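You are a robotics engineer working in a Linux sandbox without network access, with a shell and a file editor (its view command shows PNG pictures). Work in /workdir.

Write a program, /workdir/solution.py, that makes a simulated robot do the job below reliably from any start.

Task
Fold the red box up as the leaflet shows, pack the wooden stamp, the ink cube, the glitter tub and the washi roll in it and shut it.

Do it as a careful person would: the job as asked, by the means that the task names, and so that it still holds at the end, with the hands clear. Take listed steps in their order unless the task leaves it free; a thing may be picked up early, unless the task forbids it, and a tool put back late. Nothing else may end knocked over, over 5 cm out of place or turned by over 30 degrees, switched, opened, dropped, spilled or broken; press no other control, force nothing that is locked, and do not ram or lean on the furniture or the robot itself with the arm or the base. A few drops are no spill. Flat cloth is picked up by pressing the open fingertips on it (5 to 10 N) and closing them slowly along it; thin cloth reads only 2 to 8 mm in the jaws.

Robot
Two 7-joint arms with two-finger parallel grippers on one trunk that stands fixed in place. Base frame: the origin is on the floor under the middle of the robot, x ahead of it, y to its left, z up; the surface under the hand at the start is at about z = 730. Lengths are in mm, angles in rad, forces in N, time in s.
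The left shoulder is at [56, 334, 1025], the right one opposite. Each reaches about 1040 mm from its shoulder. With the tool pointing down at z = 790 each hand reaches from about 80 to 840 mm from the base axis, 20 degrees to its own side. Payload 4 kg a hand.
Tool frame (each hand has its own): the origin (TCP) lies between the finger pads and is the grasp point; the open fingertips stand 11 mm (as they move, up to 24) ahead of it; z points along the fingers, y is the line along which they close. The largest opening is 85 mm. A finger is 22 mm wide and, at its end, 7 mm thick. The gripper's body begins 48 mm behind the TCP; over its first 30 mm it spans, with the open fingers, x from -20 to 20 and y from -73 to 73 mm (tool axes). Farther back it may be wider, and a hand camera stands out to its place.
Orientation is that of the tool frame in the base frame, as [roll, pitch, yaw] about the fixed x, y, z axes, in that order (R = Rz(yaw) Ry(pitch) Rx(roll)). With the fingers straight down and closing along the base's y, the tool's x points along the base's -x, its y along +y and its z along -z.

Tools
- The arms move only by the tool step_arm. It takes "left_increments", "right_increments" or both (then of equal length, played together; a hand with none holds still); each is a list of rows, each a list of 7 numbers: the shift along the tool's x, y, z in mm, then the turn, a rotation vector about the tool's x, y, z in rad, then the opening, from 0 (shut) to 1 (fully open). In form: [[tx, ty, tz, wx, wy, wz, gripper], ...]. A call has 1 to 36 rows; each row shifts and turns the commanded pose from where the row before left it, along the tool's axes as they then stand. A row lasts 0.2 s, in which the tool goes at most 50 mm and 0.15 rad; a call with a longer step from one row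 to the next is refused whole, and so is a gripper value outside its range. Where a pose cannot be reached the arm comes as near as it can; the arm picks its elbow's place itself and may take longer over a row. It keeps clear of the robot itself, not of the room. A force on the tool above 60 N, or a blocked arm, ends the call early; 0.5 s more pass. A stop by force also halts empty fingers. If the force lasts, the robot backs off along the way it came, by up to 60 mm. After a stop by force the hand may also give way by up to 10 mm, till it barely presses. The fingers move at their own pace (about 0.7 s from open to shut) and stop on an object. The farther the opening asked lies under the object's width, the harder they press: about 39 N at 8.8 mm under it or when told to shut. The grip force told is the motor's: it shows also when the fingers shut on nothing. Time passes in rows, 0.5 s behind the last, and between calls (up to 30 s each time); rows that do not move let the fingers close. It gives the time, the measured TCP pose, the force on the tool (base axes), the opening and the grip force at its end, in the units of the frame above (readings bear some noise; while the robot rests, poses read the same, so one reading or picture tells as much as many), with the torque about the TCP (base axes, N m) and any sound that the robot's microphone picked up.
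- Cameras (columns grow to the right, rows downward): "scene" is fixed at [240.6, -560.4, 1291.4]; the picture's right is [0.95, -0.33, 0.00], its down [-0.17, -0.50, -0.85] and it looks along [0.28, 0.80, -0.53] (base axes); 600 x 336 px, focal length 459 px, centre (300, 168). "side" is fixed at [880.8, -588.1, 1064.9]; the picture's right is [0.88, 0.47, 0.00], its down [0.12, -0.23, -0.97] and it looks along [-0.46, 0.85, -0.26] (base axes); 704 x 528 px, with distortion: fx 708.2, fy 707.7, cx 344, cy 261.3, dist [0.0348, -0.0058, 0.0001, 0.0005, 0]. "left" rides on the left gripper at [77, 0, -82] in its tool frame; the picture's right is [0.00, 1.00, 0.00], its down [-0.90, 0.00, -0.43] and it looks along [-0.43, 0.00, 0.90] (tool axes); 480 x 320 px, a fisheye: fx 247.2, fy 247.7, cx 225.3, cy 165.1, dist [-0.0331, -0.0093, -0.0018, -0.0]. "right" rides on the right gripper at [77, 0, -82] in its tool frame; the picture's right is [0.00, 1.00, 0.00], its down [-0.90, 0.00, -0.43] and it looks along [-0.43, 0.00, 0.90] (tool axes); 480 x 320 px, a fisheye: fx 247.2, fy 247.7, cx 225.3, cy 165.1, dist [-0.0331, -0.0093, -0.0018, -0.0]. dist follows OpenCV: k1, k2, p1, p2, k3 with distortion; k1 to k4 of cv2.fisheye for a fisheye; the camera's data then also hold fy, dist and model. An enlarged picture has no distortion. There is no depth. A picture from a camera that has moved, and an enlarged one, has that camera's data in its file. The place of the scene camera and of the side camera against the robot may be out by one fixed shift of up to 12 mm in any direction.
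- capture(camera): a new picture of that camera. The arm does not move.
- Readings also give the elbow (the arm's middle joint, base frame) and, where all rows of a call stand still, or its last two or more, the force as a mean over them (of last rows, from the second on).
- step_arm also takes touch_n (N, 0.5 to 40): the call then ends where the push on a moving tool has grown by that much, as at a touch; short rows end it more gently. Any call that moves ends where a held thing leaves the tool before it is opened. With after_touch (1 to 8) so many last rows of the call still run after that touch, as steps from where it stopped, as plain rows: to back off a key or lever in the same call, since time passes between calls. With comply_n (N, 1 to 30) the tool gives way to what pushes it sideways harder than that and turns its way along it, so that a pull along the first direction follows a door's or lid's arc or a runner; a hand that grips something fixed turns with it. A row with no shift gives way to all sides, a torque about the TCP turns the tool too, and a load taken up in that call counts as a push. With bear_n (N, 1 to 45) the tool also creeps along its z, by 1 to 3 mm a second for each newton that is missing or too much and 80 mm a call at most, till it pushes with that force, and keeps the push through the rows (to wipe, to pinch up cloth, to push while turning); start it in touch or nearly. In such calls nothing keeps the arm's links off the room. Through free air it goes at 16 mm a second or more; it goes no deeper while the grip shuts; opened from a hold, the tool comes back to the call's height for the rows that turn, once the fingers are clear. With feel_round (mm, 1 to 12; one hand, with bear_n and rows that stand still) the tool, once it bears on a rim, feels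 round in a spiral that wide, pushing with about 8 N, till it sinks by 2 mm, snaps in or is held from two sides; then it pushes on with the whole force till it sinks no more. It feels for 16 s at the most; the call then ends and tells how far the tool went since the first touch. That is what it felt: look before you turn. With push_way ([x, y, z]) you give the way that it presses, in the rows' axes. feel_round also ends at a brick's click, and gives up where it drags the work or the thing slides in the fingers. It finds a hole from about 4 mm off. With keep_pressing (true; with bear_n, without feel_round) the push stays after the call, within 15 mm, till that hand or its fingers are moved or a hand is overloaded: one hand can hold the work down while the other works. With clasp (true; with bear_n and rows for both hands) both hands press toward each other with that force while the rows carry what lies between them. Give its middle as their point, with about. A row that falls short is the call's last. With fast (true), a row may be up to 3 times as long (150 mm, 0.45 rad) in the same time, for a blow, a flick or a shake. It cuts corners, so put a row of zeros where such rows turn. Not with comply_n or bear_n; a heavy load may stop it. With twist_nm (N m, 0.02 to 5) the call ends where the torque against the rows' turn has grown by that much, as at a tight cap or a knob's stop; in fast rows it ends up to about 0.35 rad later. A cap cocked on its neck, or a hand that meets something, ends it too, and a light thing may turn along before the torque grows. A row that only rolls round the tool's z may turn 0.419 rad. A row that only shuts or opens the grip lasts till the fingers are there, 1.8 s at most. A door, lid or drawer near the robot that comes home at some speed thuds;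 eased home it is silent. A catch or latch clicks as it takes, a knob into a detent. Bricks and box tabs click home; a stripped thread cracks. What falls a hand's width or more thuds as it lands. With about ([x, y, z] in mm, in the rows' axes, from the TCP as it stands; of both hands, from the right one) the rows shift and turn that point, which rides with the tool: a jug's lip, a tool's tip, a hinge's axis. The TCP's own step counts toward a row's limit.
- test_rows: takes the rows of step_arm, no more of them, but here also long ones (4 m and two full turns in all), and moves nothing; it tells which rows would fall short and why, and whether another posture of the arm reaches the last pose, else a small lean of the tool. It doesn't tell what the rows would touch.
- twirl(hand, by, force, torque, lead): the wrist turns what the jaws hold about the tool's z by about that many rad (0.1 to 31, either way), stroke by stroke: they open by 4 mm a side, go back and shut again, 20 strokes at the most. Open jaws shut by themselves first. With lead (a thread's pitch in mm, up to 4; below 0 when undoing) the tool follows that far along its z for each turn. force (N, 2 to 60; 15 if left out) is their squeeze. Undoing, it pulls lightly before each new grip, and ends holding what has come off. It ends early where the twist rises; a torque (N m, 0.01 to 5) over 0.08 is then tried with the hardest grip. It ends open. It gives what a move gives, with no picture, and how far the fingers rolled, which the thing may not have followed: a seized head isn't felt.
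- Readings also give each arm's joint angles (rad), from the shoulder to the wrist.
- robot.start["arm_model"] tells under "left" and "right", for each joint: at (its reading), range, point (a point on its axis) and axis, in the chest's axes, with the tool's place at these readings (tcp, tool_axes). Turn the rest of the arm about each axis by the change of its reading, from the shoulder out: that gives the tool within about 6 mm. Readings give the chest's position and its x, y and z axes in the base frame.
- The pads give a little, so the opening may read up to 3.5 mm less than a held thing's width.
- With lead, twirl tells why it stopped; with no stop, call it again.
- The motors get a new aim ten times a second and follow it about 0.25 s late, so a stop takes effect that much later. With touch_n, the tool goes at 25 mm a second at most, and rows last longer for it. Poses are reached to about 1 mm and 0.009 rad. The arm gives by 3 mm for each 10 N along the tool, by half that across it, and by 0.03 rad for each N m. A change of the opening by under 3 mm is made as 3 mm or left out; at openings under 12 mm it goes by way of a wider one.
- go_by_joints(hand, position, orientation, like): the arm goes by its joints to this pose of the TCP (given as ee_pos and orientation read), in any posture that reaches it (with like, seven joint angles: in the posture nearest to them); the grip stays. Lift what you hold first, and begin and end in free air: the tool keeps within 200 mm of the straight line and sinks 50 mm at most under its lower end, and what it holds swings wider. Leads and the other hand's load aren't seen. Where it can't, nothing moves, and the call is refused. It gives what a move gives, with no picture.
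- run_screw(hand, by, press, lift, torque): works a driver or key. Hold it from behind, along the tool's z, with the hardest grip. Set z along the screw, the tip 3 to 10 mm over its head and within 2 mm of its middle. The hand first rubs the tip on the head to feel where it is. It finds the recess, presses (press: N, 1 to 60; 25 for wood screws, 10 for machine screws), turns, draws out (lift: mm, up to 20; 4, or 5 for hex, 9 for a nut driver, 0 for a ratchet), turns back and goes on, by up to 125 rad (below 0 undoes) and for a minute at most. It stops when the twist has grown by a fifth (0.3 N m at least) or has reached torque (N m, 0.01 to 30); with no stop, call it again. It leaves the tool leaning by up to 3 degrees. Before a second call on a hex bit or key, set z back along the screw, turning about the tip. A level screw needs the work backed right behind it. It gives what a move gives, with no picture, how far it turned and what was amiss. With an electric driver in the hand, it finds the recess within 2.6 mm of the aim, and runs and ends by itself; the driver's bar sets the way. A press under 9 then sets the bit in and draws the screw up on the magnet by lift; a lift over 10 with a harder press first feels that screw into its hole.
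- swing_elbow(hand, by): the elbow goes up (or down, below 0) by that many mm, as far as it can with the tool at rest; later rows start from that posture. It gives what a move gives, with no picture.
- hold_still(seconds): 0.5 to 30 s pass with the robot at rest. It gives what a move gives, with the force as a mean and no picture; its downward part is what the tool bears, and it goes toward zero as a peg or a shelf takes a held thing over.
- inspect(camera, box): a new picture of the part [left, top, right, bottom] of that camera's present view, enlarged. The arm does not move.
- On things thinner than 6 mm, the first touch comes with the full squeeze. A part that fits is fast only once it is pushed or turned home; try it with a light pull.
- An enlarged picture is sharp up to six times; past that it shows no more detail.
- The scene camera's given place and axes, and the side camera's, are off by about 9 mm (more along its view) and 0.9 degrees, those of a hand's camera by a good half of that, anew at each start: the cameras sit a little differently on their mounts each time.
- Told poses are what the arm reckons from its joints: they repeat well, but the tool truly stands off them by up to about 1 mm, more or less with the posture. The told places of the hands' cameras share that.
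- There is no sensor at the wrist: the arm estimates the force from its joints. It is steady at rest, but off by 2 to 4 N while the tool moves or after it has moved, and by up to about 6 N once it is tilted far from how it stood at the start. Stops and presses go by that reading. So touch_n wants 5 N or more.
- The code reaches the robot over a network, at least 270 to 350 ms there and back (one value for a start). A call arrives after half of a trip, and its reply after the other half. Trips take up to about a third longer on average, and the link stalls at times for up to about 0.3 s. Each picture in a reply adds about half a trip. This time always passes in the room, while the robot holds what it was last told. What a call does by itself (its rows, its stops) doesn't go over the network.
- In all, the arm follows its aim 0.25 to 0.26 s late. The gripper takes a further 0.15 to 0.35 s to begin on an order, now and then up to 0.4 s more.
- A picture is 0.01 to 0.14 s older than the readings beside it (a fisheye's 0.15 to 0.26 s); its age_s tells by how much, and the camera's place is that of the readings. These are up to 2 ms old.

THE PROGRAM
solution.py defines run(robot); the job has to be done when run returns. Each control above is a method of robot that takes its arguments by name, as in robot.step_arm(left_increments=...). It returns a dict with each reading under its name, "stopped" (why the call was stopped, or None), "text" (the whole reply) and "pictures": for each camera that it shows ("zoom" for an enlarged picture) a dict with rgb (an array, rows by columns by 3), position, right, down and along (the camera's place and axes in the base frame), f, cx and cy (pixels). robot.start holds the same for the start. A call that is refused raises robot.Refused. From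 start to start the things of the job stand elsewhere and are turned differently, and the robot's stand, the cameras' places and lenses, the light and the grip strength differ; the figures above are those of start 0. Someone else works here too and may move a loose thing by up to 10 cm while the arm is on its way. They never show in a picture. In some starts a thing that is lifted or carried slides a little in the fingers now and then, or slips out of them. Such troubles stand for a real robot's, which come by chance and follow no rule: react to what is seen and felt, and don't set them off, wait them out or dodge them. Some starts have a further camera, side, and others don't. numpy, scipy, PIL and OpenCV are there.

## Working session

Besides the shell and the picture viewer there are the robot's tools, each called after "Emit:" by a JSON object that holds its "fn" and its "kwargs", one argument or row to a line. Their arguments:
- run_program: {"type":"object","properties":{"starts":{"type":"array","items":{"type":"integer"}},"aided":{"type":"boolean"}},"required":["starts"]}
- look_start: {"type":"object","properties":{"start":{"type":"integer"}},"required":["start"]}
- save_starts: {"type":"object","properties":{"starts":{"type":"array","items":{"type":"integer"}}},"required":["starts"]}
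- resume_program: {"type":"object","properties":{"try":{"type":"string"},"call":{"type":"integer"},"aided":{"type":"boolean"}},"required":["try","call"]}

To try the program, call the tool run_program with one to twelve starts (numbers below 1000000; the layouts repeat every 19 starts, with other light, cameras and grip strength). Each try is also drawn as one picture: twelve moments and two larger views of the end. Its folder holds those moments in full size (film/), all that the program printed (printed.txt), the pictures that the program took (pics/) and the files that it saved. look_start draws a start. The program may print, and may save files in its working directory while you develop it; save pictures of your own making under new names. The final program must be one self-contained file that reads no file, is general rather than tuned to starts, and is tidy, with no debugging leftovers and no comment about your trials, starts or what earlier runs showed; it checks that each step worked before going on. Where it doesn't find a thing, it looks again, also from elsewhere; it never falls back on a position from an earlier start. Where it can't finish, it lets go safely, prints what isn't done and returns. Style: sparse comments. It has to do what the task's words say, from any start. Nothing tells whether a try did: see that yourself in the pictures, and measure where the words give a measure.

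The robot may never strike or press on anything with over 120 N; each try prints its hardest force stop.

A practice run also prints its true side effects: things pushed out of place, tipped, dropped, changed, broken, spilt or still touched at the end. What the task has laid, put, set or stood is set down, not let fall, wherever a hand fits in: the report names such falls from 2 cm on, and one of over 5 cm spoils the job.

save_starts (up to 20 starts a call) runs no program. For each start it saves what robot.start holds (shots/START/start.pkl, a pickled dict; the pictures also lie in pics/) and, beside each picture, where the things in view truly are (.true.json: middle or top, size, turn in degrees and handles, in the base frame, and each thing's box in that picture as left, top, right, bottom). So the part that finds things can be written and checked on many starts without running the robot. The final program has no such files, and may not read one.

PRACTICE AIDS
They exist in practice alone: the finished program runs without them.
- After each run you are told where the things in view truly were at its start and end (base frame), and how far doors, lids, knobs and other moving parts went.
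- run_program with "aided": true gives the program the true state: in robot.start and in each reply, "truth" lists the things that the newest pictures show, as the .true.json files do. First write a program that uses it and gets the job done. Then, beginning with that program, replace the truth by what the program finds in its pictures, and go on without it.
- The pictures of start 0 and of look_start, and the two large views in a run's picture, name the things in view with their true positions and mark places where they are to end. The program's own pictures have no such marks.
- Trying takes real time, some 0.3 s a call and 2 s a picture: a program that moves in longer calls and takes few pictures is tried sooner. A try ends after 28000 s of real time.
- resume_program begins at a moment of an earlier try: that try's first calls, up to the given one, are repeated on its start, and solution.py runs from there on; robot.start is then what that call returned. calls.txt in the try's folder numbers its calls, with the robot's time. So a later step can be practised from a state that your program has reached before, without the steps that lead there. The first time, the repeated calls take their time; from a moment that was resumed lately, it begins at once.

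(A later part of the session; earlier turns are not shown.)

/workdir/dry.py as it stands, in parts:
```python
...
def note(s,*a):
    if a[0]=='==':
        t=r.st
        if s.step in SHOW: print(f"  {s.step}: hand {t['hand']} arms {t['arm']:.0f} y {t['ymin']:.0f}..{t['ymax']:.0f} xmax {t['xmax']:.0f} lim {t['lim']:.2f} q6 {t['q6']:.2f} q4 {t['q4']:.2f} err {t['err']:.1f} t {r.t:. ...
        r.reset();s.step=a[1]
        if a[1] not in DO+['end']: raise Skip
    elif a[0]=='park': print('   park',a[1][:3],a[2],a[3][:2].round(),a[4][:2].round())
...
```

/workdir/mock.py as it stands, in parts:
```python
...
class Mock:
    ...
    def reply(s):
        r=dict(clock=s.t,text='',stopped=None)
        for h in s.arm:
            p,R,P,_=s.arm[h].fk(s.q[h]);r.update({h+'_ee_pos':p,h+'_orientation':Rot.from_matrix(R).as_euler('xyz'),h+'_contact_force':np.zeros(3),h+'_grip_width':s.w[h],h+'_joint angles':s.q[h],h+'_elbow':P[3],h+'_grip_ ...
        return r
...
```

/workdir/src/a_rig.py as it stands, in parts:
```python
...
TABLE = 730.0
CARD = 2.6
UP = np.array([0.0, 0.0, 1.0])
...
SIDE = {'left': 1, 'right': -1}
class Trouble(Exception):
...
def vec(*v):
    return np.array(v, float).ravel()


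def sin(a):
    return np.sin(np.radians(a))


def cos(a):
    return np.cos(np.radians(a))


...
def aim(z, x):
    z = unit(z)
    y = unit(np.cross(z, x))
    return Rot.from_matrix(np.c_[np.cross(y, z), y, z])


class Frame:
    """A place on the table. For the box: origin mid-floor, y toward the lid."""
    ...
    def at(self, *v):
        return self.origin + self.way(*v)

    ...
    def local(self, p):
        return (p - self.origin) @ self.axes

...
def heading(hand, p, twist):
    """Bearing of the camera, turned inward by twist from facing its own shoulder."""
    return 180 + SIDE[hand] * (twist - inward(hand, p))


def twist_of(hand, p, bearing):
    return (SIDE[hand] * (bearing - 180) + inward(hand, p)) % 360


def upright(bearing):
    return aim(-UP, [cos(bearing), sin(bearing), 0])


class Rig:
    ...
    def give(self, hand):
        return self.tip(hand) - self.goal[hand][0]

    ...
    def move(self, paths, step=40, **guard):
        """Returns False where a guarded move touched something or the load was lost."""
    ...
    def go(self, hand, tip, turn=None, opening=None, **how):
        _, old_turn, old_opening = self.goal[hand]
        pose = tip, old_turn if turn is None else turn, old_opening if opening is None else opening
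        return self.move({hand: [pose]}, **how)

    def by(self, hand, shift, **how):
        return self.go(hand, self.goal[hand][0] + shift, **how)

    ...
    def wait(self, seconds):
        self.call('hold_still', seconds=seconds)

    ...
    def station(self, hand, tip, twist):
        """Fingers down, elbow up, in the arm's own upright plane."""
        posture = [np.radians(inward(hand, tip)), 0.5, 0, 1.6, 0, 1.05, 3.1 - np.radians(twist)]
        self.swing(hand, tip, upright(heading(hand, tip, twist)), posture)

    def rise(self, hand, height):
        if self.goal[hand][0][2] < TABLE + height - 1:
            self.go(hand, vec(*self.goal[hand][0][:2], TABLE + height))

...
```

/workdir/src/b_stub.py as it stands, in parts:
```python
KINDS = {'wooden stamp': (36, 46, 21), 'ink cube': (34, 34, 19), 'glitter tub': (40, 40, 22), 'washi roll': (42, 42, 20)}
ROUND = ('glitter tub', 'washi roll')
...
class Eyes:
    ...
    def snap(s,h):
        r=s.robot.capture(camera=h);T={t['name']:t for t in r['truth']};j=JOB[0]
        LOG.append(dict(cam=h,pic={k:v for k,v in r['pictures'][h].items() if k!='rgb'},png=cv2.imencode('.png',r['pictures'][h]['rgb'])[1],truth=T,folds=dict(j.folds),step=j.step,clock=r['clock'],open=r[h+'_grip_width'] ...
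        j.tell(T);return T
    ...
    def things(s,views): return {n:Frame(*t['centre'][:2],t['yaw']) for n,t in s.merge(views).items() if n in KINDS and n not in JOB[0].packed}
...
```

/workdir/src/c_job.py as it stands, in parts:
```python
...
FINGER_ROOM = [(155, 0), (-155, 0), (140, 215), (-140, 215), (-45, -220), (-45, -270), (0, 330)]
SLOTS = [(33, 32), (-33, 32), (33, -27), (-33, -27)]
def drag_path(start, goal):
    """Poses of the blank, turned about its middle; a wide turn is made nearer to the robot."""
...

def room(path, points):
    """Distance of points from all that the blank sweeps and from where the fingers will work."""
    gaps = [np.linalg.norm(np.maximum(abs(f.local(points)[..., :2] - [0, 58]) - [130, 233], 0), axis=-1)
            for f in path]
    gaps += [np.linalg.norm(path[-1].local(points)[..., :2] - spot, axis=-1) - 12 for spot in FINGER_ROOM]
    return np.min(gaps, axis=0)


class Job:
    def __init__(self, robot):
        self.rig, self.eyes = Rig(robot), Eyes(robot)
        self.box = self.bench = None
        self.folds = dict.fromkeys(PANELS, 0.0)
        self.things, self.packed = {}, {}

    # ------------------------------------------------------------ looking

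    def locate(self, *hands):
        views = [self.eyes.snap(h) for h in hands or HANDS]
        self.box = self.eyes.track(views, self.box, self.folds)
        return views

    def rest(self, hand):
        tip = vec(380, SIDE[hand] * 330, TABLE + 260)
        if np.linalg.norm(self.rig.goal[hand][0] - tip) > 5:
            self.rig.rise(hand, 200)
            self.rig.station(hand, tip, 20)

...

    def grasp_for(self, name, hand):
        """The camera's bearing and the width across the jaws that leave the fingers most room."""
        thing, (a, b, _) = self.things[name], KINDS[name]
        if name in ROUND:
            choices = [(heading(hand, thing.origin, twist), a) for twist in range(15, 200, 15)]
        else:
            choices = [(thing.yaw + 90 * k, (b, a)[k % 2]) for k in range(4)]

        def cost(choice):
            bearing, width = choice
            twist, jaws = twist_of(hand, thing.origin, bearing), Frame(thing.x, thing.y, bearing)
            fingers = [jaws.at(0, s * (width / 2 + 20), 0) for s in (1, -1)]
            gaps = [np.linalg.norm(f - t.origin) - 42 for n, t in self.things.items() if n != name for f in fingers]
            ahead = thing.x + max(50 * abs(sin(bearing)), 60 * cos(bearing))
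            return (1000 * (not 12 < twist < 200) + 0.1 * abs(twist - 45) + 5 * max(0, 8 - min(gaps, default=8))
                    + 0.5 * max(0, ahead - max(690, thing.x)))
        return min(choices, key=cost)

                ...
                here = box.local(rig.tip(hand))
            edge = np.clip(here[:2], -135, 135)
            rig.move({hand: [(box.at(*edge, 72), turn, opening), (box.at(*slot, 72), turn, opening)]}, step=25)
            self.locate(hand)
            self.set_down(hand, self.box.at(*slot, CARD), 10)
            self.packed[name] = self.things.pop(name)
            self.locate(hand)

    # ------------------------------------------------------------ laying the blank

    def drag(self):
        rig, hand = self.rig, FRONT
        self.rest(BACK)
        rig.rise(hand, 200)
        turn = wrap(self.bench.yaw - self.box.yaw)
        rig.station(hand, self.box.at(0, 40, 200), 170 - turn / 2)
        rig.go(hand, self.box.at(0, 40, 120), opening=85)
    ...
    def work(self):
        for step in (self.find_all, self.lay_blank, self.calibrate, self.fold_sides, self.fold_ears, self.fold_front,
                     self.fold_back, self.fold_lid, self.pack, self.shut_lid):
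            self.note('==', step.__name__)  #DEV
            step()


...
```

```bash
    return why
Rig.call=_c
E
cat src/a_rig.py src/b_stub.py src/c_job.py src/d_dev.py > solution.py
cat > dry.py <<'E'
import sys,json
from mock import *
src=open('solution.py').read();G={};exec(src,G)
class M(Mock):
    def __init__(s,k):
        super().__init__(k);s.T={}
        import glob
        for f in glob.glob(f'shots/{k}/pics/*.true.json'):
            d=json.load(open(f))
            for t in d if isinstance(d,list) else d['things']: s.T[t['name']]=t
        s.T.setdefault('washi roll',dict(name='washi roll',centre=[600,300,740],yaw=0));s.start['truth']=list(s.T.values())
E_=G['Eyes']
E_.snap=lambda s,h:{}
E_.track=E_.calibrate=lambda s,v,b,f:b
G['Job'].peek=lambda s:None;G['Job'].dump=lambda s:None
G['Rig'].give=lambda s,h:s.pg
def pry(f):
    def g(s,hand,edge,out,*a):
        s.rig.pg=s.box.way(*out,0)*7;tip=s.rig.tip;s.rig.tip=lambda h:tip(h)+s.box.way(*out,0)*9
        r=f(s,hand,edge,out,*a);del s.rig.tip;return r
    return g
G['Job'].pry=pry(G['Job'].pry);G['Rig'].pg=np.zeros(3);G['Rig'].clicks=property(lambda s:2,lambda s,v:None)
def note(s,*a):
    if a[0]=='==':
        t=r.st
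        if s.step in SHOW: print(f"  {s.step}: hand {t['hand']} arms {t['arm']:.0f} y {t['ymin']:.0f}..{t['ymax']:.0f} xmax {t['xmax']:.0f} lim {t['lim']:.2f} q6 {t['q6']:.2f} q4 {t['q4']:.2f} err {t['err']:.1f} t {r.t:.0f}")
        r.reset();s.step=a[1]
        if a[1] not in DO+['end']: raise Skip
    elif a[0]=='park': print('   park',a[1][:3],a[2],a[3][:2].round(),a[4][:2].round())
class Skip(Exception): pass
G['Job'].note=note
DO=SHOW=sys.argv[2].split(',') if len(sys.argv)>2 else ['find_all','lay_blank','calibrate','fold_sides','fold_ears','fold_front','fold_back','fold_lid','pack','shut_lid']
for k in eval(sys.argv[1]):
    print(k);r=M(k);j=G['Job'](r)
    try:
        for n in DO: j.note('==',n);getattr(j,n)()
    except G['Trouble'] as e: print('TROUBLE',e)
    j.note('==','end')
E
time python3 dry.py "[0]"; python3 dry.py "range(1,19)" find_all,lay_blank,pack | grep -v find_all | cut -c1-130
```

```text
0
  find_all: hand (179, 'lmodule', 'rlink3') arms 244 y -328..578 xmax 588 lim 0.36 q6 1.26 q4 1.32 err 0.0 t 10
   park ink right [ 593. -132.] [ 641. -400.]
   park woo right [658. -48.] [ 551. -430.]
   park was right [588.  46.] [ 416. -415.]
TROUBLE no free place for the glitter tub
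  lay_blank: hand (187, 'llink3', 'rmodule') arms 264 y -485..405 xmax 720 lim 0.14 q6 0.36 q4 0.72 err 0.0 t 93
1
  lay_blank: hand (129, 'llink3', 'rlink1') arms 190 y -405..362 xmax 606 lim 0.25 q6 0.67 q4 1.00 err 0.0 t 32
  pack: hand (107, 'rcam', 'lupper') arms 190 y -726..589 xmax 988 lim -66.46 q6 0.64 q4 -66.43 err 1338.9 t 155
2
  lay_blank: hand (114, 'lmodule', 'rlink3') arms 178 y -405..362 xmax 599 lim 0.25 q6 0.70 q4 1.12 err 0.0 t 32
  pack: hand (114, 'lmodule', 'rlink3') arms 177 y -405..405 xmax 782 lim -1.64 q6 0.59 q4 -1.61 err 1.4 t 150
3
   park ink left [583. 225.] [605. 245.]
  lay_blank: hand (103, 'lmodule', 'rlink3') arms 175 y -405..362 xmax 661 lim 0.25 q6 0.51 q4 1.14 err 0.0 t 56
  pack: hand (82, 'lcam', 'rlink3') arms 171 y -405..365 xmax 758 lim 0.16 q6 0.71 q4 0.68 err 0.0 t 165
4
   park ink left [563. 200.] [465. 200.]
  lay_blank: hand (115, 'lmodule', 'rlink3') arms 191 y -405..362 xmax 646 lim 0.25 q6 0.50 q4 0.74 err 0.0 t 56
  pack: hand (95, 'lcam', 'rlink3') arms 182 y -405..491 xmax 791 lim -0.64 q6 0.50 q4 -0.61 err 218.6 t 165
5
   park woo right [641. -62.] [ 660. -400.]
  lay_blank: hand (136, 'llink3', 'rlink3') arms 193 y -459..405 xmax 726 lim 0.25 q6 0.57 q4 0.92 err 0.0 t 66
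  pack: hand (-32, 'lmodule', 'rupper') arms 2 y -460..1219 xmax 830 lim -5.63 q6 0.09 q4 -5.59 err 1295.3 t 188
6
   park ink right [547.  14.] [ 650. -385.]
   park was right [578.  97.] [ 560. -415.]
TROUBLE no free place for the wooden stamp
  lay_blank: hand (141, 'llink3', 'rmodule') arms 218 y -472..405 xmax 732 lim 0.25 q6 0.68 q4 0.52 err 0.0 t 68
7
  lay_blank: hand (97, 'lmodule', 'rlink3') arms 175 y -405..362 xmax 594 lim 0.25 q6 0.66 q4 1.14 err 0.0 t 32
  pack: hand (97, 'lmodule', 'rlink3') arms 175 y -405..424 xmax 747 lim 0.25 q6 0.56 q4 0.61 err 0.0 t 150
8
   park woo left [612.  58.] [590. 260.]
  lay_blank: hand (96, 'lmodule', 'rlink3') arms 175 y -405..379 xmax 685 lim 0.25 q6 0.68 q4 0.95 err 0.0 t 57
  pack: hand (82, 'lcam', 'rlink3') arms 171 y -405..414 xmax 757 lim 0.22 q6 0.70 q4 0.26 err 0.0 t 165
9
   park woo right [ 634. -118.] [ 650. -385.]
   park was left [507. 183.] [470. 320.]
  lay_blank: hand (104, 'rlink3', 'lforearm') arms 177 y -445..405 xmax 716 lim 0.25 q6 0.46 q4 1.04 err 0.0 t 96
  pack: hand (111, 'lcam', 'rlink3') arms 177 y -446..405 xmax 724 lim 0.25 q6 0.46 q4 1.00 err 0.0 t 216
10
   park woo right [635.  19.] [ 650. -385.]
TROUBLE no free place for the ink cube
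  lay_blank: hand (215, 'llink3', 'rcam') arms 304 y -445..405 xmax 716 lim 0.25 q6 0.89 q4 0.65 err 0.0 t 40
11
   park woo right [ 621. -169.] [ 642. -400.]
   park gli left [579. 205.] [522. 305.]
  lay_blank: hand (110, 'lmodule', 'rlink3') arms 185 y -460..405 xmax 708 lim 0.25 q6 0.57 q4 1.06 err 0.0 t 87
  pack: hand (110, 'lmodule', 'rlink3') arms 184 y -460..405 xmax 765 lim 0.25 q6 0.58 q4 0.88 err 0.0 t 207
12
   park woo right [599. -55.] [ 650. -385.]
   park was left [629.  62.] [560. 320.]
  lay_blank: hand (106, 'lmodule', 'rlink3') arms 177 y -446..405 xmax 716 lim 0.25 q6 0.52 q4 0.92 err 0.0 t 89
  pack: hand (106, 'lmodule', 'rlink3') arms 177 y -446..405 xmax 729 lim 0.25 q6 0.56 q4 1.00 err 0.0 t 209
13
   park woo right [ 637. -191.] [ 636. -400.]
   park was left [577. 228.] [606. 245.]
  lay_blank: hand (123, 'lmodule', 'rlink3') arms 183 y -459..405 xmax 703 lim 0.25 q6 0.72 q4 1.09 err 0.0 t 86
  pack: hand (121, 'lcam', 'rlink3') arms 182 y -460..413 xmax 736 lim 0.25 q6 0.50 q4 0.65 err 0.0 t 207
14
   park ink right [ 513. -111.] [ 545. -415.]
   park woo left [591.  -1.] [650. 350.]
   park was right [615. 164.] [ 650. -385.]
  lay_blank: hand (86, 'lcam', 'rlink3') arms 155 y -893..412 xmax 716 lim -204.62 q6 0.30 q4 -204.59 err 635.9 t 139
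  pack: hand (86, 'lcam', 'rlink3') arms 176 y -472..414 xmax 720 lim 0.25 q6 0.57 q4 1.00 err 0.0 t 264
15
   park ink left [635. 160.] [650. 200.]
TROUBLE no free place for the glitter tub
  lay_blank: hand (270, 'llink3', 'rlink3') arms 328 y -405..362 xmax 705 lim 0.25 q6 0.92 q4 1.11 err 0.0 t 37
16
   park woo right [ 660. -217.] [ 650. -385.]
   park was left [649. -30.] [650. 170.]
   park ink left [570. 104.] [590. 245.]
  lay_blank: hand (97, 'lmodule', 'rlink3') arms 177 y -453..405 xmax 732 lim 0.25 q6 0.68 q4 0.59 err 0.0 t 112
  pack: hand (97, 'lmodule', 'rlink3') arms 176 y -446..405 xmax 720 lim 0.25 q6 0.42 q4 1.00 err 0.0 t 233
17
   park woo left [661.  47.] [650. 170.]
   park ink left [584.  74.] [620. 260.]
   park was left [534. 186.] [500. 305.]
  lay_blank: hand (98, 'rlink3', 'lforearm') arms 175 y -405..376 xmax 717 lim 0.25 q6 0.48 q4 0.79 err 0.0 t 115
  pack: hand (82, 'lcam', 'rlink3') arms 172 y -405..408 xmax 706 lim 0.25 q6 0.52 q4 1.03 err 0.0 t 223
18
   park woo right [ 482. -174.] [ 550. -415.]
   park ink right [ 599. -106.] [ 655. -385.]
   park was right [551.  -9.] [ 400. -415.]
   park gli right [634.  24.] [ 640. -475.]
  lay_blank: hand (124, 'llink3', 'rlink3') arms 179 y -531..405 xmax 720 lim 0.25 q6 0.32 q4 0.61 err 0.0 t 145
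  pack: hand (123, 'llink3', 'rlink3') arms 178 y -531..405 xmax 725 lim 0.25 q6 0.32 q4 0.97 err 0.0 t 275
real	0m2.587s
user	0m2.329s
sys	0m0.165s
```

```bash
cd /workdir && python3 - <<'E'
s=open('src/a_rig.py').read()
s=s.replace('''def upright(bearing):
    return aim(-UP, [cos(bearing), sin(bearing), 0])
''','''def upright(bearing, lean=0):
    """Fingers down, the camera toward the bearing, the hand leaning that way."""
    way = vec(cos(bearing), sin(bearing), 0)
    return aim(-UP * cos(lean) - way * sin(lean), way)
''')
s=s.replace('''    def rise(self''','''    def carry(self, hand, stops, twists, lean):
        """Through the stops, the wrist turning between the twists without crossing its limit."""
        opening, tips = self.goal[hand][2], [self.goal[hand][0], *stops]
        ends = np.r_[0, np.cumsum(np.linalg.norm(np.diff(tips, axis=0), axis=1) + 1)]
        path = []
        for s in np.union1d(ends[1:], np.linspace(0, ends[-1], 5)[1:-1]):
            tip = vec([np.interp(s, ends, c) for c in np.transpose(tips)])
            twist = np.interp(s, [0, ends[-2] or ends[-1]], twists)
            path.append((tip, upright(heading(hand, tip, twist), lean), opening))
        return self.move({hand: path}, step=25)

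    def rise(self''')
open('src/a_rig.py','w').write(s)
s=open('src/c_job.py').read()
a=s.index('def room(');b=s.index('class Job')
s=s[:a]+'''def gap_to_blank(frame, points):
    p = frame.local(points)[..., :2]
    return np.min([np.linalg.norm(np.maximum(abs(p - [0, y]) - half, 0), axis=-1) for y, *half in FOOTPRINT], axis=0)


def room(path, points):
    """Distance of points from all that the blank sweeps and from where the fingers will work."""
    gaps = [gap_to_blank(frame, points) for frame in path] + [gap_to_blank(path[-1], points) - 14]
    gaps += [np.linalg.norm(path[-1].local(points)[..., :2] - spot, axis=-1) - 24 for spot in FINGER_ROOM]
    return np.min(gaps, axis=0)


'''+s[b:]
s=s.replace("SLOTS =","FOOTPRINT = [(-3, 130, 124), (-140, 83, 35), (195, 115, 48), (200, 76, 91)]\nSLOTS =")
a=s.index('    def grasp_for');b=s.index('    # ------------------------------------------------------------ laying')
s=s[:a]+'''    def grasp_for(self, name, hand, near=None):
        """Twist, lean and width of the grasp that is in reach and leaves the fingers most room."""
        thing, (a, b, _) = self.things[name], KINDS[name]
        if name in ROUND:
            choices = [(twist, a) for twist in range(15, 350, 15)]
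        else:
            choices = [(twist_of(hand, thing.origin, thing.yaw + 90 * k), (b, a)[k % 2]) for k in range(4)]
        beyond, rated = max(0, stretch(hand, thing.origin) - 690), []
        for twist, width in choices:
            twist = np.clip(twist, 8, 348)
            bearing = heading(hand, thing.origin, twist)
            lean = np.clip(beyond / 6.2 / (cos(twist) + 1e-6), -18, 18) * (abs(cos(twist)) > 0.3)
            fingers = [Frame(thing.x, thing.y, bearing).at(0, s * (width / 2 + 20), 0) for s in (1, -1)]
            gaps = [np.linalg.norm(f - t.origin) - 42 for n, t in self.things.items() if n != name for f in fingers]
            ahead = thing.x + max(50 * abs(sin(bearing)), 70 * cos(bearing))
            cost = (0.05 * abs(twist - 45) + abs(lean) + 5 * (beyond - 6.2 * lean * cos(twist))
                    + 5 * max(0, 8 - min(gaps, default=8)) + 0.7 * max(0, ahead - max(690, thing.x))
                    + (0 if near is None else 2 * abs(twist - near)))
            rated.append((cost, twist, lean, width))
        return min(rated)[1:]

    def pick(self, name, hand):
        rig = self.rig
        self.rest(HANDS[hand == 'left'])
        rig.rise(hand, 200)
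        twist, lean, width = self.grasp_for(name, hand)
        spot = self.things[name].origin
        start = spot + (vec(56, SIDE[hand] * 334, TABLE) - spot) * max(0, 1 - 600 / stretch(hand, spot))
        rig.station(hand, start + UP * 200, twist)

        def above(height):
            spot = self.things[name].origin
            turn = upright(heading(hand, spot, twist), lean)
            return spot + UP * 8 - turn.apply([0, 0, height]), turn, min(85, width + 28)
        for height in (90, 35):
            rig.move({hand: [above(height)]})
            self.things.update(self.eyes.things([self.eyes.snap(hand)]))
            twist, lean, width = self.grasp_for(name, hand, twist)
        rig.move({hand: [above(28), above(0)]}, step=10)
        rig.go(hand, above(0)[0], opening=width - 5)
        rig.wait(0.5)
        self.note('gripped', name[:3], hand[0], twist, lean, width, rig.width(hand), rig.reply[hand + '_grip_force'])  #DEV
        rig.laden = True
        rig.by(hand, UP * 35, step=10)
        return twist, lean

    def set_down(self, hand, spot, play):
        rig = self.rig
        rig.go(hand, spot + UP * 16, step=12)
        rig.go(hand, spot + UP * 6, step=3)
        self.note('down', rig.width(hand), rig.give(hand))  #DEV
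        rig.laden = False
        rig.go(hand, rig.tip(hand), opening=min(85, rig.width(hand) + play))
        rig.wait(0.5)
        rig.by(hand, rig.goal[hand][1].apply([0, 0, -25]), step=8)
        rig.by(hand, rig.goal[hand][1].apply([0, 0, -85]))

    def parking_for(self, name, path):
        thing = self.things[name].origin
        grid = np.stack(np.meshgrid(np.arange(self.bench.x - 70, 661, 15), np.arange(-520, 361, 15), TABLE), -1)
        grid = grid.reshape(-1, 3)
        for other, t in self.things.items():
            if other != name:
                grid = grid[np.linalg.norm(grid - t.origin, axis=1) > 85]
        options = [(np.linalg.norm(p - thing) + 3 * max(0, max(stretch(h, p), stretch(h, thing)) - 670), h, p)
                   for h in HANDS for p in grid[room(path, grid) > 50] if max(stretch(h, p) + 90, stretch(h, thing)) < 780]
        # With no room on the left, the left hand puts it where the right hand can take it on.
        options += [(1000 + np.linalg.norm(p - self.box.at(0, 190, 0)), 'left', p)
                    for p in grid if max(stretch(h, p) for h in HANDS) < 660 < stretch('right', thing)]
        if not options:
            raise Trouble(f'there is no free place for the {name}')
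        return min(options, key=lambda option: option[0])[1:]

    def clear_way(self):
        for _ in range(10):
            path = drag_path(self.box, self.bench)
            names = [n for n, t in self.things.items() if room(path, t.origin) < np.mean(KINDS[n][:2]) / 2 + 9]
            if not names:
                return
            name = min(names, key=lambda n: self.things[n].y)
            hand, spot = self.parking_for(name, path)
            self.note('park', name, hand, self.things[name].origin, spot)  #DEV
            twist, lean = self.pick(name, hand)
            level = np.clip(twist, 25, 335)
            self.rig.carry(hand, [spot + UP * 43], (twist, level), lean)
            self.set_down(hand, spot, 24)
            self.things[name] = Frame(*spot[:2], heading(hand, spot, level))
            self.things.update(self.eyes.things([self.eyes.snap(hand)]))
        raise Trouble('the table could not be cleared')

    def pack(self):
        rig = self.rig
        for name, slot in zip(sorted(KINDS, key=lambda n: self.things[n].y), SLOTS):
            hand = min(HANDS, key=lambda h: stretch(h, self.things[name].origin))
            twist, lean = self.pick(name, hand)
            box = self.box
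            here, stops = box.local(rig.tip(hand)), []
            if here[1] > 80:
                stops = [box.at(min(here[0], -180), here[1], 43), box.at(-180, 40, 43)]
                here = vec(-180, 40)
            stops += [box.at(*np.clip(here[:2], -135, 135), 72), box.at(*slot, 72)]
            across = min((twist_of(hand, stops[-1], box.yaw + a) for a in (90, 270)), key=lambda t: abs(t - twist))
            rig.carry(hand, stops, (twist, across), lean)
            self.locate(hand)
            self.set_down(hand, self.box.at(*slot, CARD), 10)
            self.packed[name] = self.things.pop(name)
            self.locate(hand)

'''+s[b:]
open('src/c_job.py','w').write(s)
E
cat src/a_rig.py src/b_stub.py src/c_job.py src/d_dev.py > solution.py
python3 dry.py "[0]"; python3 dry.py "range(1,19)" find_all,lay_blank,pack | grep -v find_all | sed 's/hand (\([0-9-]*\),[^)]*)/h\1/; s/  */ /g' | tr '\n' ' ' | sed 's/ \([0-9]*\)  \(park\|lay\)/\n\1 \2/g; s/\. */ /g' | cut -c1-330
```

```text
0
  find_all: hand (179, 'lmodule', 'rlink3') arms 244 y -328..578 xmax 588 lim 0.36 q6 1.26 q4 1.32 err 0.0 t 10
   park ink right [ 593. -132.] [ 641. -340.]
   park woo right [658. -48.] [ 566. -400.]
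   park was right [588.  46.] [ 656. -430.]
  lay_blank: hand (127, 'llink3', 'rlink3') arms 184 y -487..405 xmax 724 lim 0.14 q6 0.55 q4 0.83 err 0.0 t 119
  calibrate: hand (112, 'llink3', 'rcam') arms 158 y -407..343 xmax 648 lim 0.25 q6 0.75 q4 1.06 err 0.0 t 162
  fold_sides: hand (15, 'rblock', 'lblock') arms 46 y -360..284 xmax 743 lim 0.47 q6 0.42 q4 0.63 err 0.0 t 231
  fold_ears: hand (7, 'llink3', 'rlink3') arms 128 y -443..386 xmax 699 lim 0.34 q6 0.33 q4 0.94 err 0.0 t 321
  fold_front: hand (12, 'llink3', 'rlink3') arms 57 y -516..407 xmax 636 lim 0.47 q6 0.31 q4 1.30 err 0.0 t 378
  fold_back: hand (49, 'lfinger', 'rlink3') arms 182 y -605..298 xmax 633 lim 0.16 q6 0.53 q4 1.29 err 0.0 t 427
  fold_lid: hand (18, 'rbody', 'llink3') arms 130 y -478..249 xmax 728 lim 0.16 q6 0.37 q4 1.25 err 0.0 t 538
  pack: hand (181, 'lmodule', 'rlink3') arms 184 y -498..406 xmax 736 lim 0.25 q6 0.61 q4 0.94 err 0.0 t 663
  shut_lid: hand (40, 'rlink3', 'lblock') arms 131 y -597..400 xmax 628 lim 0.25 q6 0.54 q4 1.14 err 0.0 t 729
1  lay_blank: h129 arms 190 y -405  362 xmax 606 lim 0 25 q6 0 67 q4 1 00 err 0 0 t 32  pack: h126 arms 186 y -405  405 xmax 807 lim 0 17 q6 0 64 q4 0 66 err 0 0 t 152
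2 lay_blank: h114 arms 178 y -405  362 xmax 599 lim 0 25 q6 0 70 q4 1 12 err 0 0 t 32  pack: h114 arms 177 y -405  405 xmax 769 lim 0 25 q6 0 59 q4 0 70 err 0 0 t 152
3 lay_blank: h103 arms 175 y -405  362 xmax 588 lim 0 25 q6 0 51 q4 1 14 err 0 0 t 32  pack: h82 arms 171 y -405  365 xmax 758 lim 0 16 q6 0 72 q4 0 70 err 0 0 t 143
4 park ink left [563 200 ] [630 185 ]  lay_blank: h115 arms 191 y -405  362 xmax 689 lim 0 25 q6 0 71 q4 0 74 err 0 0 t 56  pack: h115 arms 190 y -405  491 xmax 774 lim 0 13 q6 0 66 q4 0 69 err 0 0 t 166
5 park woo right [641 -62 ] [ 660 -340 ]  lay_blank: h136 arms 193 y -411  405 xmax 717 lim 0 25 q6 0 57 q4 0 97 err 0 0 t 65  pack: h97 arms 160 y -413  405 xmax 820 lim 0 06 q6 0 65 q4 0 52 err 0 0 t 189
6 park ink left [547 14 ] [635 305 ]  park was left [578 97 ] [650 125 ]  park woo right [579 233 ] [ 650 -325 ]  lay_blank: h21 arms 128 y -405  402 xmax 707 lim 0 25 q6 0 24 q4 0 66 err 0 0 t 123  pack: h111 arms 176 y -403  405 xmax 726 lim 0 16 q6 0 57 q4 1 03 err 0 0 t 244
7 lay_blank: h97 arms 175 y -405  362 xmax 594 lim 0 25 q6 0 66 q4 1 14 err 0 0 t 32  pack: h97 arms 175 y -405  424 xmax 731 lim 0 06 q6 0 61 q4 0 66 err 0 0 t 153
8 park woo left [612 58 ] [590 260 ]  lay_blank: h96 arms 175 y -405  362 xmax 684 lim 0 25 q6 0 68 q4 1 06 err 0 0 t 58  pack: h58 arms 130 y -405  414 xmax 746 lim 0 25 q6 0 69 q4 0 70 err 0 0 t 167
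9 park woo right [ 634 -118 ] [ 650 -325 ]  park was left [507 183 ] [455 275 ]  lay_blank: h104 arms 177 y -402  405 xmax 714 lim 0 25 q6 0 43 q4 1 06 err 0 0 t 96  pack: h111 arms 177 y -402  405 xmax 724 lim 0 25 q6 0 43 q4 1 03 err 0 0 t 215
10 park woo right [635 19 ] [ 650 -325 ]  lay_blank: h123 arms 177 y -402  405 xmax 721 lim 0 25 q6 0 40 q4 0 75 err 0 0 t 66  pack: h111 arms 177 y -402  443 xmax 723 lim 0 25 q6 0 56 q4 1 04 err 0 0 t 188
11 park woo right [ 621 -169 ] [ 657 -340 ]  park gli left [579 205 ] [522 305 ]  lay_blank: h108 arms 185 y -412  405 xmax 714 lim 0 08 q6 0 58 q4 1 04 err 0 0 t 87  pack: h108 arms 184 y -413  405 xmax 750 lim 0 23 q6 0 58 q4 0 93 err 0 0 t 206
12 park woo right [599 -55 ] [ 650 -325 ]  park was left [629 62 ] [545 305 ]  lay_blank: h105 arms 177 y -404  405 xmax 707 lim 0 10 q6 0 52 q4 1 03 err 0 0 t 88  pack: h105 arms 176 y -403  405 xmax 716 lim 0 04 q6 0 58 q4 1 04 err 0 0 t 209
13 park woo right [ 637 -191 ] [ 636 -340 ]  park was left [577 228 ] [606 230 ]  lay_blank: h123 arms 183 y -411  405 xmax 695 lim 0 25 q6 0 72 q4 1 07 err 0 0 t 86  pack: h121 arms 182 y -413  413 xmax 731 lim 0 25 q6 0 50 q4 0 67 err 0 0 t 206
14 park ink right [ 513 -111 ] [ 620 -340 ]  park woo left [591 -1 ] [590 335 ]  lay_blank: h87 arms 177 y -401  405 xmax 690 lim 0 25 q6 0 30 q4 1 04 err 0 0 t 100  pack: h87 arms 177 y -401  405 xmax 712 lim 0 25 q6 0 56 q4 1 03 err 0 0 t 221
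15 park gli left [504 353 ] [620 275 ]  lay_blank: h113 arms 175 y -405  417 xmax 679 lim 0 25 q6 0 42 q4 1 14 err 0 0 t 59  pack: h82 arms 171 y -405  419 xmax 712 lim 0 25 q6 0 71 q4 1 02 err 0 0 t 169
16 park was left [649 -30 ] [650 140 ]  park ink left [570 104 ] [590 215 ]  lay_blank: h94 arms 175 y -405  362 xmax 705 lim 0 25 q6 0 68 q4 0 67 err 0 0 t 82  pack: h94 arms 174 y -405  405 xmax 716 lim 0 08 q6 0 42 q4 1 04 err 0 0 t 203
17 park ink left [584 74 ] [635 140 ]  park was left [534 186 ] [590 215 ]  lay_blank: h98 arms 175 y -405  362 xmax 693 lim 0 25 q6 0 48 q4 0 99 err 0 0 t 89  pack: h82 arms 171 y -405  408 xmax 717 lim 0 25 q6 0 72 q4 0 81 err 0 0 t 199
18 park woo right [ 482 -174 ] [ 625 -340 ]  park ink right [ 599 -106 ] [ 550 -400 ]  park was right [551 -9 ] [ 640 -430 ]  park gli right [634 24 ] [ 400 -415 ]  lay_blank: h124 arms 179 y -487  405 xmax 714 lim 0 05 q6 0 33 q4 0 74 err 0 0 t 145  pack: h123 arms 178 y -487  405 xmax 720 lim 0 25 q6 0 32 q4 1 02 err 0 0 t 267
```

```bash
cd /workdir && ls -la && wc -l src/* && cat src/a_rig.py
```

```text
total 124
drwxr-xr-x  9 agent agent  4096 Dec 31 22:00 .
drwxr-xr-x 22 root  root   4096 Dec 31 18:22 ..
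-rw-r--r--  1 agent agent  1289 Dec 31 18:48 arm.py
-rw-r--r--  1 agent agent  1095 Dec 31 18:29 cam.py
-rw-r--r--  1 agent agent  1800 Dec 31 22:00 dry.py
-rw-r--r--  1 agent agent  7512 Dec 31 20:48 lib.py
-rw-r--r--  1 agent agent    28 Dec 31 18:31 mk.sh
-rw-r--r--  1 agent agent  5034 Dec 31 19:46 mock.py
-rw-r--r--  1 agent agent   612 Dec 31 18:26 mont.py
drwxr-xr-x  2 agent agent  4096 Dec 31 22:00 old
drwxr-xr-x  2 agent agent  4096 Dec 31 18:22 pics
-rw-r--r--  1 agent agent  1586 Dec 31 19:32 post.py
-rw-r--r--  1 agent agent   310 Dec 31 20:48 pp.sh
drwxr-xr-x 36 agent agent  4096 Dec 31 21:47 runs
drwxr-xr-x 21 agent agent  4096 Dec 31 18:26 shots
-rw-r--r--  1 agent agent   329 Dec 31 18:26 show.py
-rw-r--r--  1 agent agent 37247 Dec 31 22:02 solution.py
drwxr-xr-x  2 agent agent  4096 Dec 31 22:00 src
drwxr-xr-x  3 agent agent  4096 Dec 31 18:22 start0
drwxr-xr-x  2 agent agent  4096 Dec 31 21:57 v
  234 src/a_rig.py
   29 src/b_stub.py
  500 src/c_job.py
   31 src/d_dev.py
  794 total
"""Folds the red mailer box, packs the four things in it and shuts it."""
import re

import cv2
import numpy as np
from scipy.spatial.transform import Rotation as Rot

TABLE = 730.0
CARD = 2.6
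UP = np.array([0.0, 0.0, 1.0])
HANDS = ('left', 'right')
SIDE = {'left': 1, 'right': -1}


class Trouble(Exception):
    pass


def vec(*v):
    return np.array(v, float).ravel()


def sin(a):
    return np.sin(np.radians(a))


def cos(a):
    return np.cos(np.radians(a))


def unit(v):
    return vec(v) / np.linalg.norm(v)


def wrap(a, period=360):
    return (a + period / 2) % period - period / 2


def aim(z, x):
    z = unit(z)
    y = unit(np.cross(z, x))
    return Rot.from_matrix(np.c_[np.cross(y, z), y, z])


class Frame:
    """A place on the table. For the box: origin mid-floor, y toward the lid."""

    def __init__(self, x, y, yaw):
        self.x, self.y, self.yaw = x, y, yaw
        self.origin = vec(x, y, TABLE)
        self.axes = Rot.from_euler('z', yaw, degrees=True).as_matrix()

    def at(self, *v):
        return self.origin + self.way(*v)

    def way(self, *v):
        return self.axes @ vec(*v)

    def local(self, p):
        return (p - self.origin) @ self.axes

    def tool(self, camera, x=0, y=0):
        """Fingers down and leaning by x, y degrees; the camera on the side given."""
        return aim(self.way(-sin(x) / cos(x), -sin(y) / cos(y), -1), self.way(*camera, 0))


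# ---------------------------------------------------------------- arms

def tip_ahead(opening):
    return np.sqrt(57.15 ** 2 - (opening / 2 - 6.3) ** 2) - 33.35


def tcp_of(tip, turn, opening):
    return tip - turn.apply([0, 0, tip_ahead(opening)])


def tip_drop(turn):
    """How far the lowest corner of the shut fingers lies under their middle."""
    m = turn.as_matrix()
    return 11 * abs(m[2, 0]) + 7.5 * abs(m[2, 1])


def stretch(hand, p):
    return np.hypot(p[0] - 56, p[1] - SIDE[hand] * 334)


def inward(hand, p):
    return np.degrees(np.arctan2(334 - SIDE[hand] * p[1], p[0] - 56))


def heading(hand, p, twist):
    """Bearing of the camera, turned inward by twist from facing its own shoulder."""
    return 180 + SIDE[hand] * (twist - inward(hand, p))


def twist_of(hand, p, bearing):
    return (SIDE[hand] * (bearing - 180) + inward(hand, p)) % 360


def upright(bearing, lean=0):
    """Fingers down, the camera toward the bearing, the hand leaning that way."""
    way = vec(cos(bearing), sin(bearing), 0)
    return aim(-UP * cos(lean) - way * sin(lean), way)


class Rig:
    """Moves the hands through poses: (middle of the fingertips, rotation, opening)."""

    def __init__(self, robot):
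        self.robot, self.reply = robot, robot.start
        self.goal = {h: self.pose(h, np.clip(self.width(h), 0, 85)) for h in HANDS}
        self.laden = False
        self.clicks = 0

    def pose(self, hand, opening):
        turn = Rot.from_euler('xyz', self.reply[hand + '_orientation'])
        return vec(self.reply[hand + '_ee_pos']) + turn.apply([0, 0, tip_ahead(opening)]), turn, opening

    def tip(self, hand):
        return self.pose(hand, self.goal[hand][2])[0]

    def give(self, hand):
        return self.tip(hand) - self.goal[hand][0]

    def width(self, hand):
        return self.reply[hand + '_grip_width']

    def call(self, name, **args):
        self.reply = getattr(self.robot, name)(**args)
        self.clicks += sum(line.count('click') for line in self.reply['text'].splitlines() if 'heard' in line)
        return self.reply['stopped']

    @staticmethod
    def subdivide(pose, path, step):
        poses = []
        for end in path:
            spin = (pose[1].inv() * end[1]).as_rotvec()
            n = int(max(np.linalg.norm(tcp_of(*end) - tcp_of(*pose)) / step, np.linalg.norm(spin) / 0.13)) + 1
            poses += [(pose[0] + (end[0] - pose[0]) * t, pose[1] * Rot.from_rotvec(spin * t),
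                       pose[2] + (end[2] - pose[2]) * t) for t in np.arange(1, n + 1) / n]
            pose = end
        return poses

    @staticmethod
    def row(a, b):
        back = a[1].inv()
        return [*map(float, back.apply(tcp_of(*b) - tcp_of(*a))), *map(float, (back * b[1]).as_rotvec()),
                float(np.clip(b[2] / 85, 0, 1))]

    def move(self, paths, step=40, **guard):
        """Returns False where a guarded move touched something or the load was lost."""
        todo = {h: self.subdivide(self.goal[h], path, step) for h, path in paths.items()}
        while any(todo.values()):
            n, rows = min(36, max(map(len, todo.values()))), {}
            for h, poses in todo.items():
                run = [self.goal[h]] + poses[:n]
                run += run[-1:] * (n + 1 - len(run))
                rows[h + '_increments'] = [self.row(a, b) for a, b in zip(run, run[1:])]
                self.goal[h] = run[-1]
            why = self.call('step_arm', **rows, **guard)
            short = 'out of reach' in self.reply['text']
            if not why and not short:
                todo = {h: poses[n:] for h, poses in todo.items()}
                continue
            found = re.search(r'row (\d+)', why or '') or re.search(r'in row (\d+)', self.reply['text'])
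            done = int(found[1]) - 1 if found else n - 1
            rest = {h: todo.get(h, [])[done:] or [self.goal[h]] for h in HANDS}
            for h in HANDS if why else paths:
                self.goal[h] = self.pose(h, rest[h][0][2])
            lost = 'left the tool' in (why or '')
            if lost and not self.laden:
                # Letting go of card that was only pressed on is told as a loss, too.
                todo = {h: self.subdivide(self.goal[h], rest[h][:1], 10) + rest[h][1:] for h in HANDS}
            elif lost or (why and guard):
                return False
            else:
                raise Trouble(why or 'a pose was out of reach')
        return True

    def go(self, hand, tip, turn=None, opening=None, **how):
        _, old_turn, old_opening = self.goal[hand]
        pose = tip, old_turn if turn is None else turn, old_opening if opening is None else opening
        return self.move({hand: [pose]}, **how)

    def by(self, hand, shift, **how):
        return self.go(hand, self.goal[hand][0] + shift, **how)

    def grip(self, hand, opening):
        tip, turn, old = self.goal[hand]
        return self.go(hand, tip + turn.apply([0, 0, tip_ahead(opening) - tip_ahead(old)]), opening=opening)

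    def wait(self, seconds):
        self.call('hold_still', seconds=seconds)

    def swing(self, hand, tip, turn, posture):
        opening = self.goal[hand][2]
        why = self.call('go_by_joints', hand=hand, position=[*map(float, tcp_of(tip, turn, opening))],
                        orientation=[*map(float, turn.as_euler('xyz'))], like=[*map(float, posture)])
        self.goal[hand] = self.pose(hand, opening) if why else (tip, turn, opening)
        if why:
            raise Trouble(why)

    def station(self, hand, tip, twist):
        """Fingers down, elbow up, in the arm's own upright plane."""
        posture = [np.radians(inward(hand, tip)), 0.5, 0, 1.6, 0, 1.05, 3.1 - np.radians(twist)]
        self.swing(hand, tip, upright(heading(hand, tip, twist)), posture)

    def carry(self, hand, stops, twists, lean):
        """Through the stops, the wrist turning between the twists without crossing its limit."""
        opening, tips = self.goal[hand][2], [self.goal[hand][0], *stops]
        ends = np.r_[0, np.cumsum(np.linalg.norm(np.diff(tips, axis=0), axis=1) + 1)]
        path = []
        for s in np.union1d(ends[1:], np.linspace(0, ends[-1], 5)[1:-1]):
            tip = vec([np.interp(s, ends, c) for c in np.transpose(tips)])
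            twist = np.interp(s, [0, ends[-2] or ends[-1]], twists)
            path.append((tip, upright(heading(hand, tip, twist), lean), opening))
        return self.move({hand: path}, step=25)

    def rise(self, hand, height):
        if self.goal[hand][0][2] < TABLE + height - 1:
            self.go(hand, vec(*self.goal[hand][0][:2], TABLE + height))

    def press(self, hand, spot, turn, depth):
        floor = spot + UP * (CARD + tip_drop(turn))
        self.go(hand, floor + UP * 6, turn, 0)
        self.go(hand, floor - UP * depth, step=7)

    def ease(self, hand, rise=0):
        tip, (_, turn, opening) = self.tip(hand), self.goal[hand]
        self.move({hand: [(tip + UP * 4, turn, opening), (tip + UP * 15, turn, opening)]}, step=10)
        if rise:
            self.by(hand, UP * rise)
```

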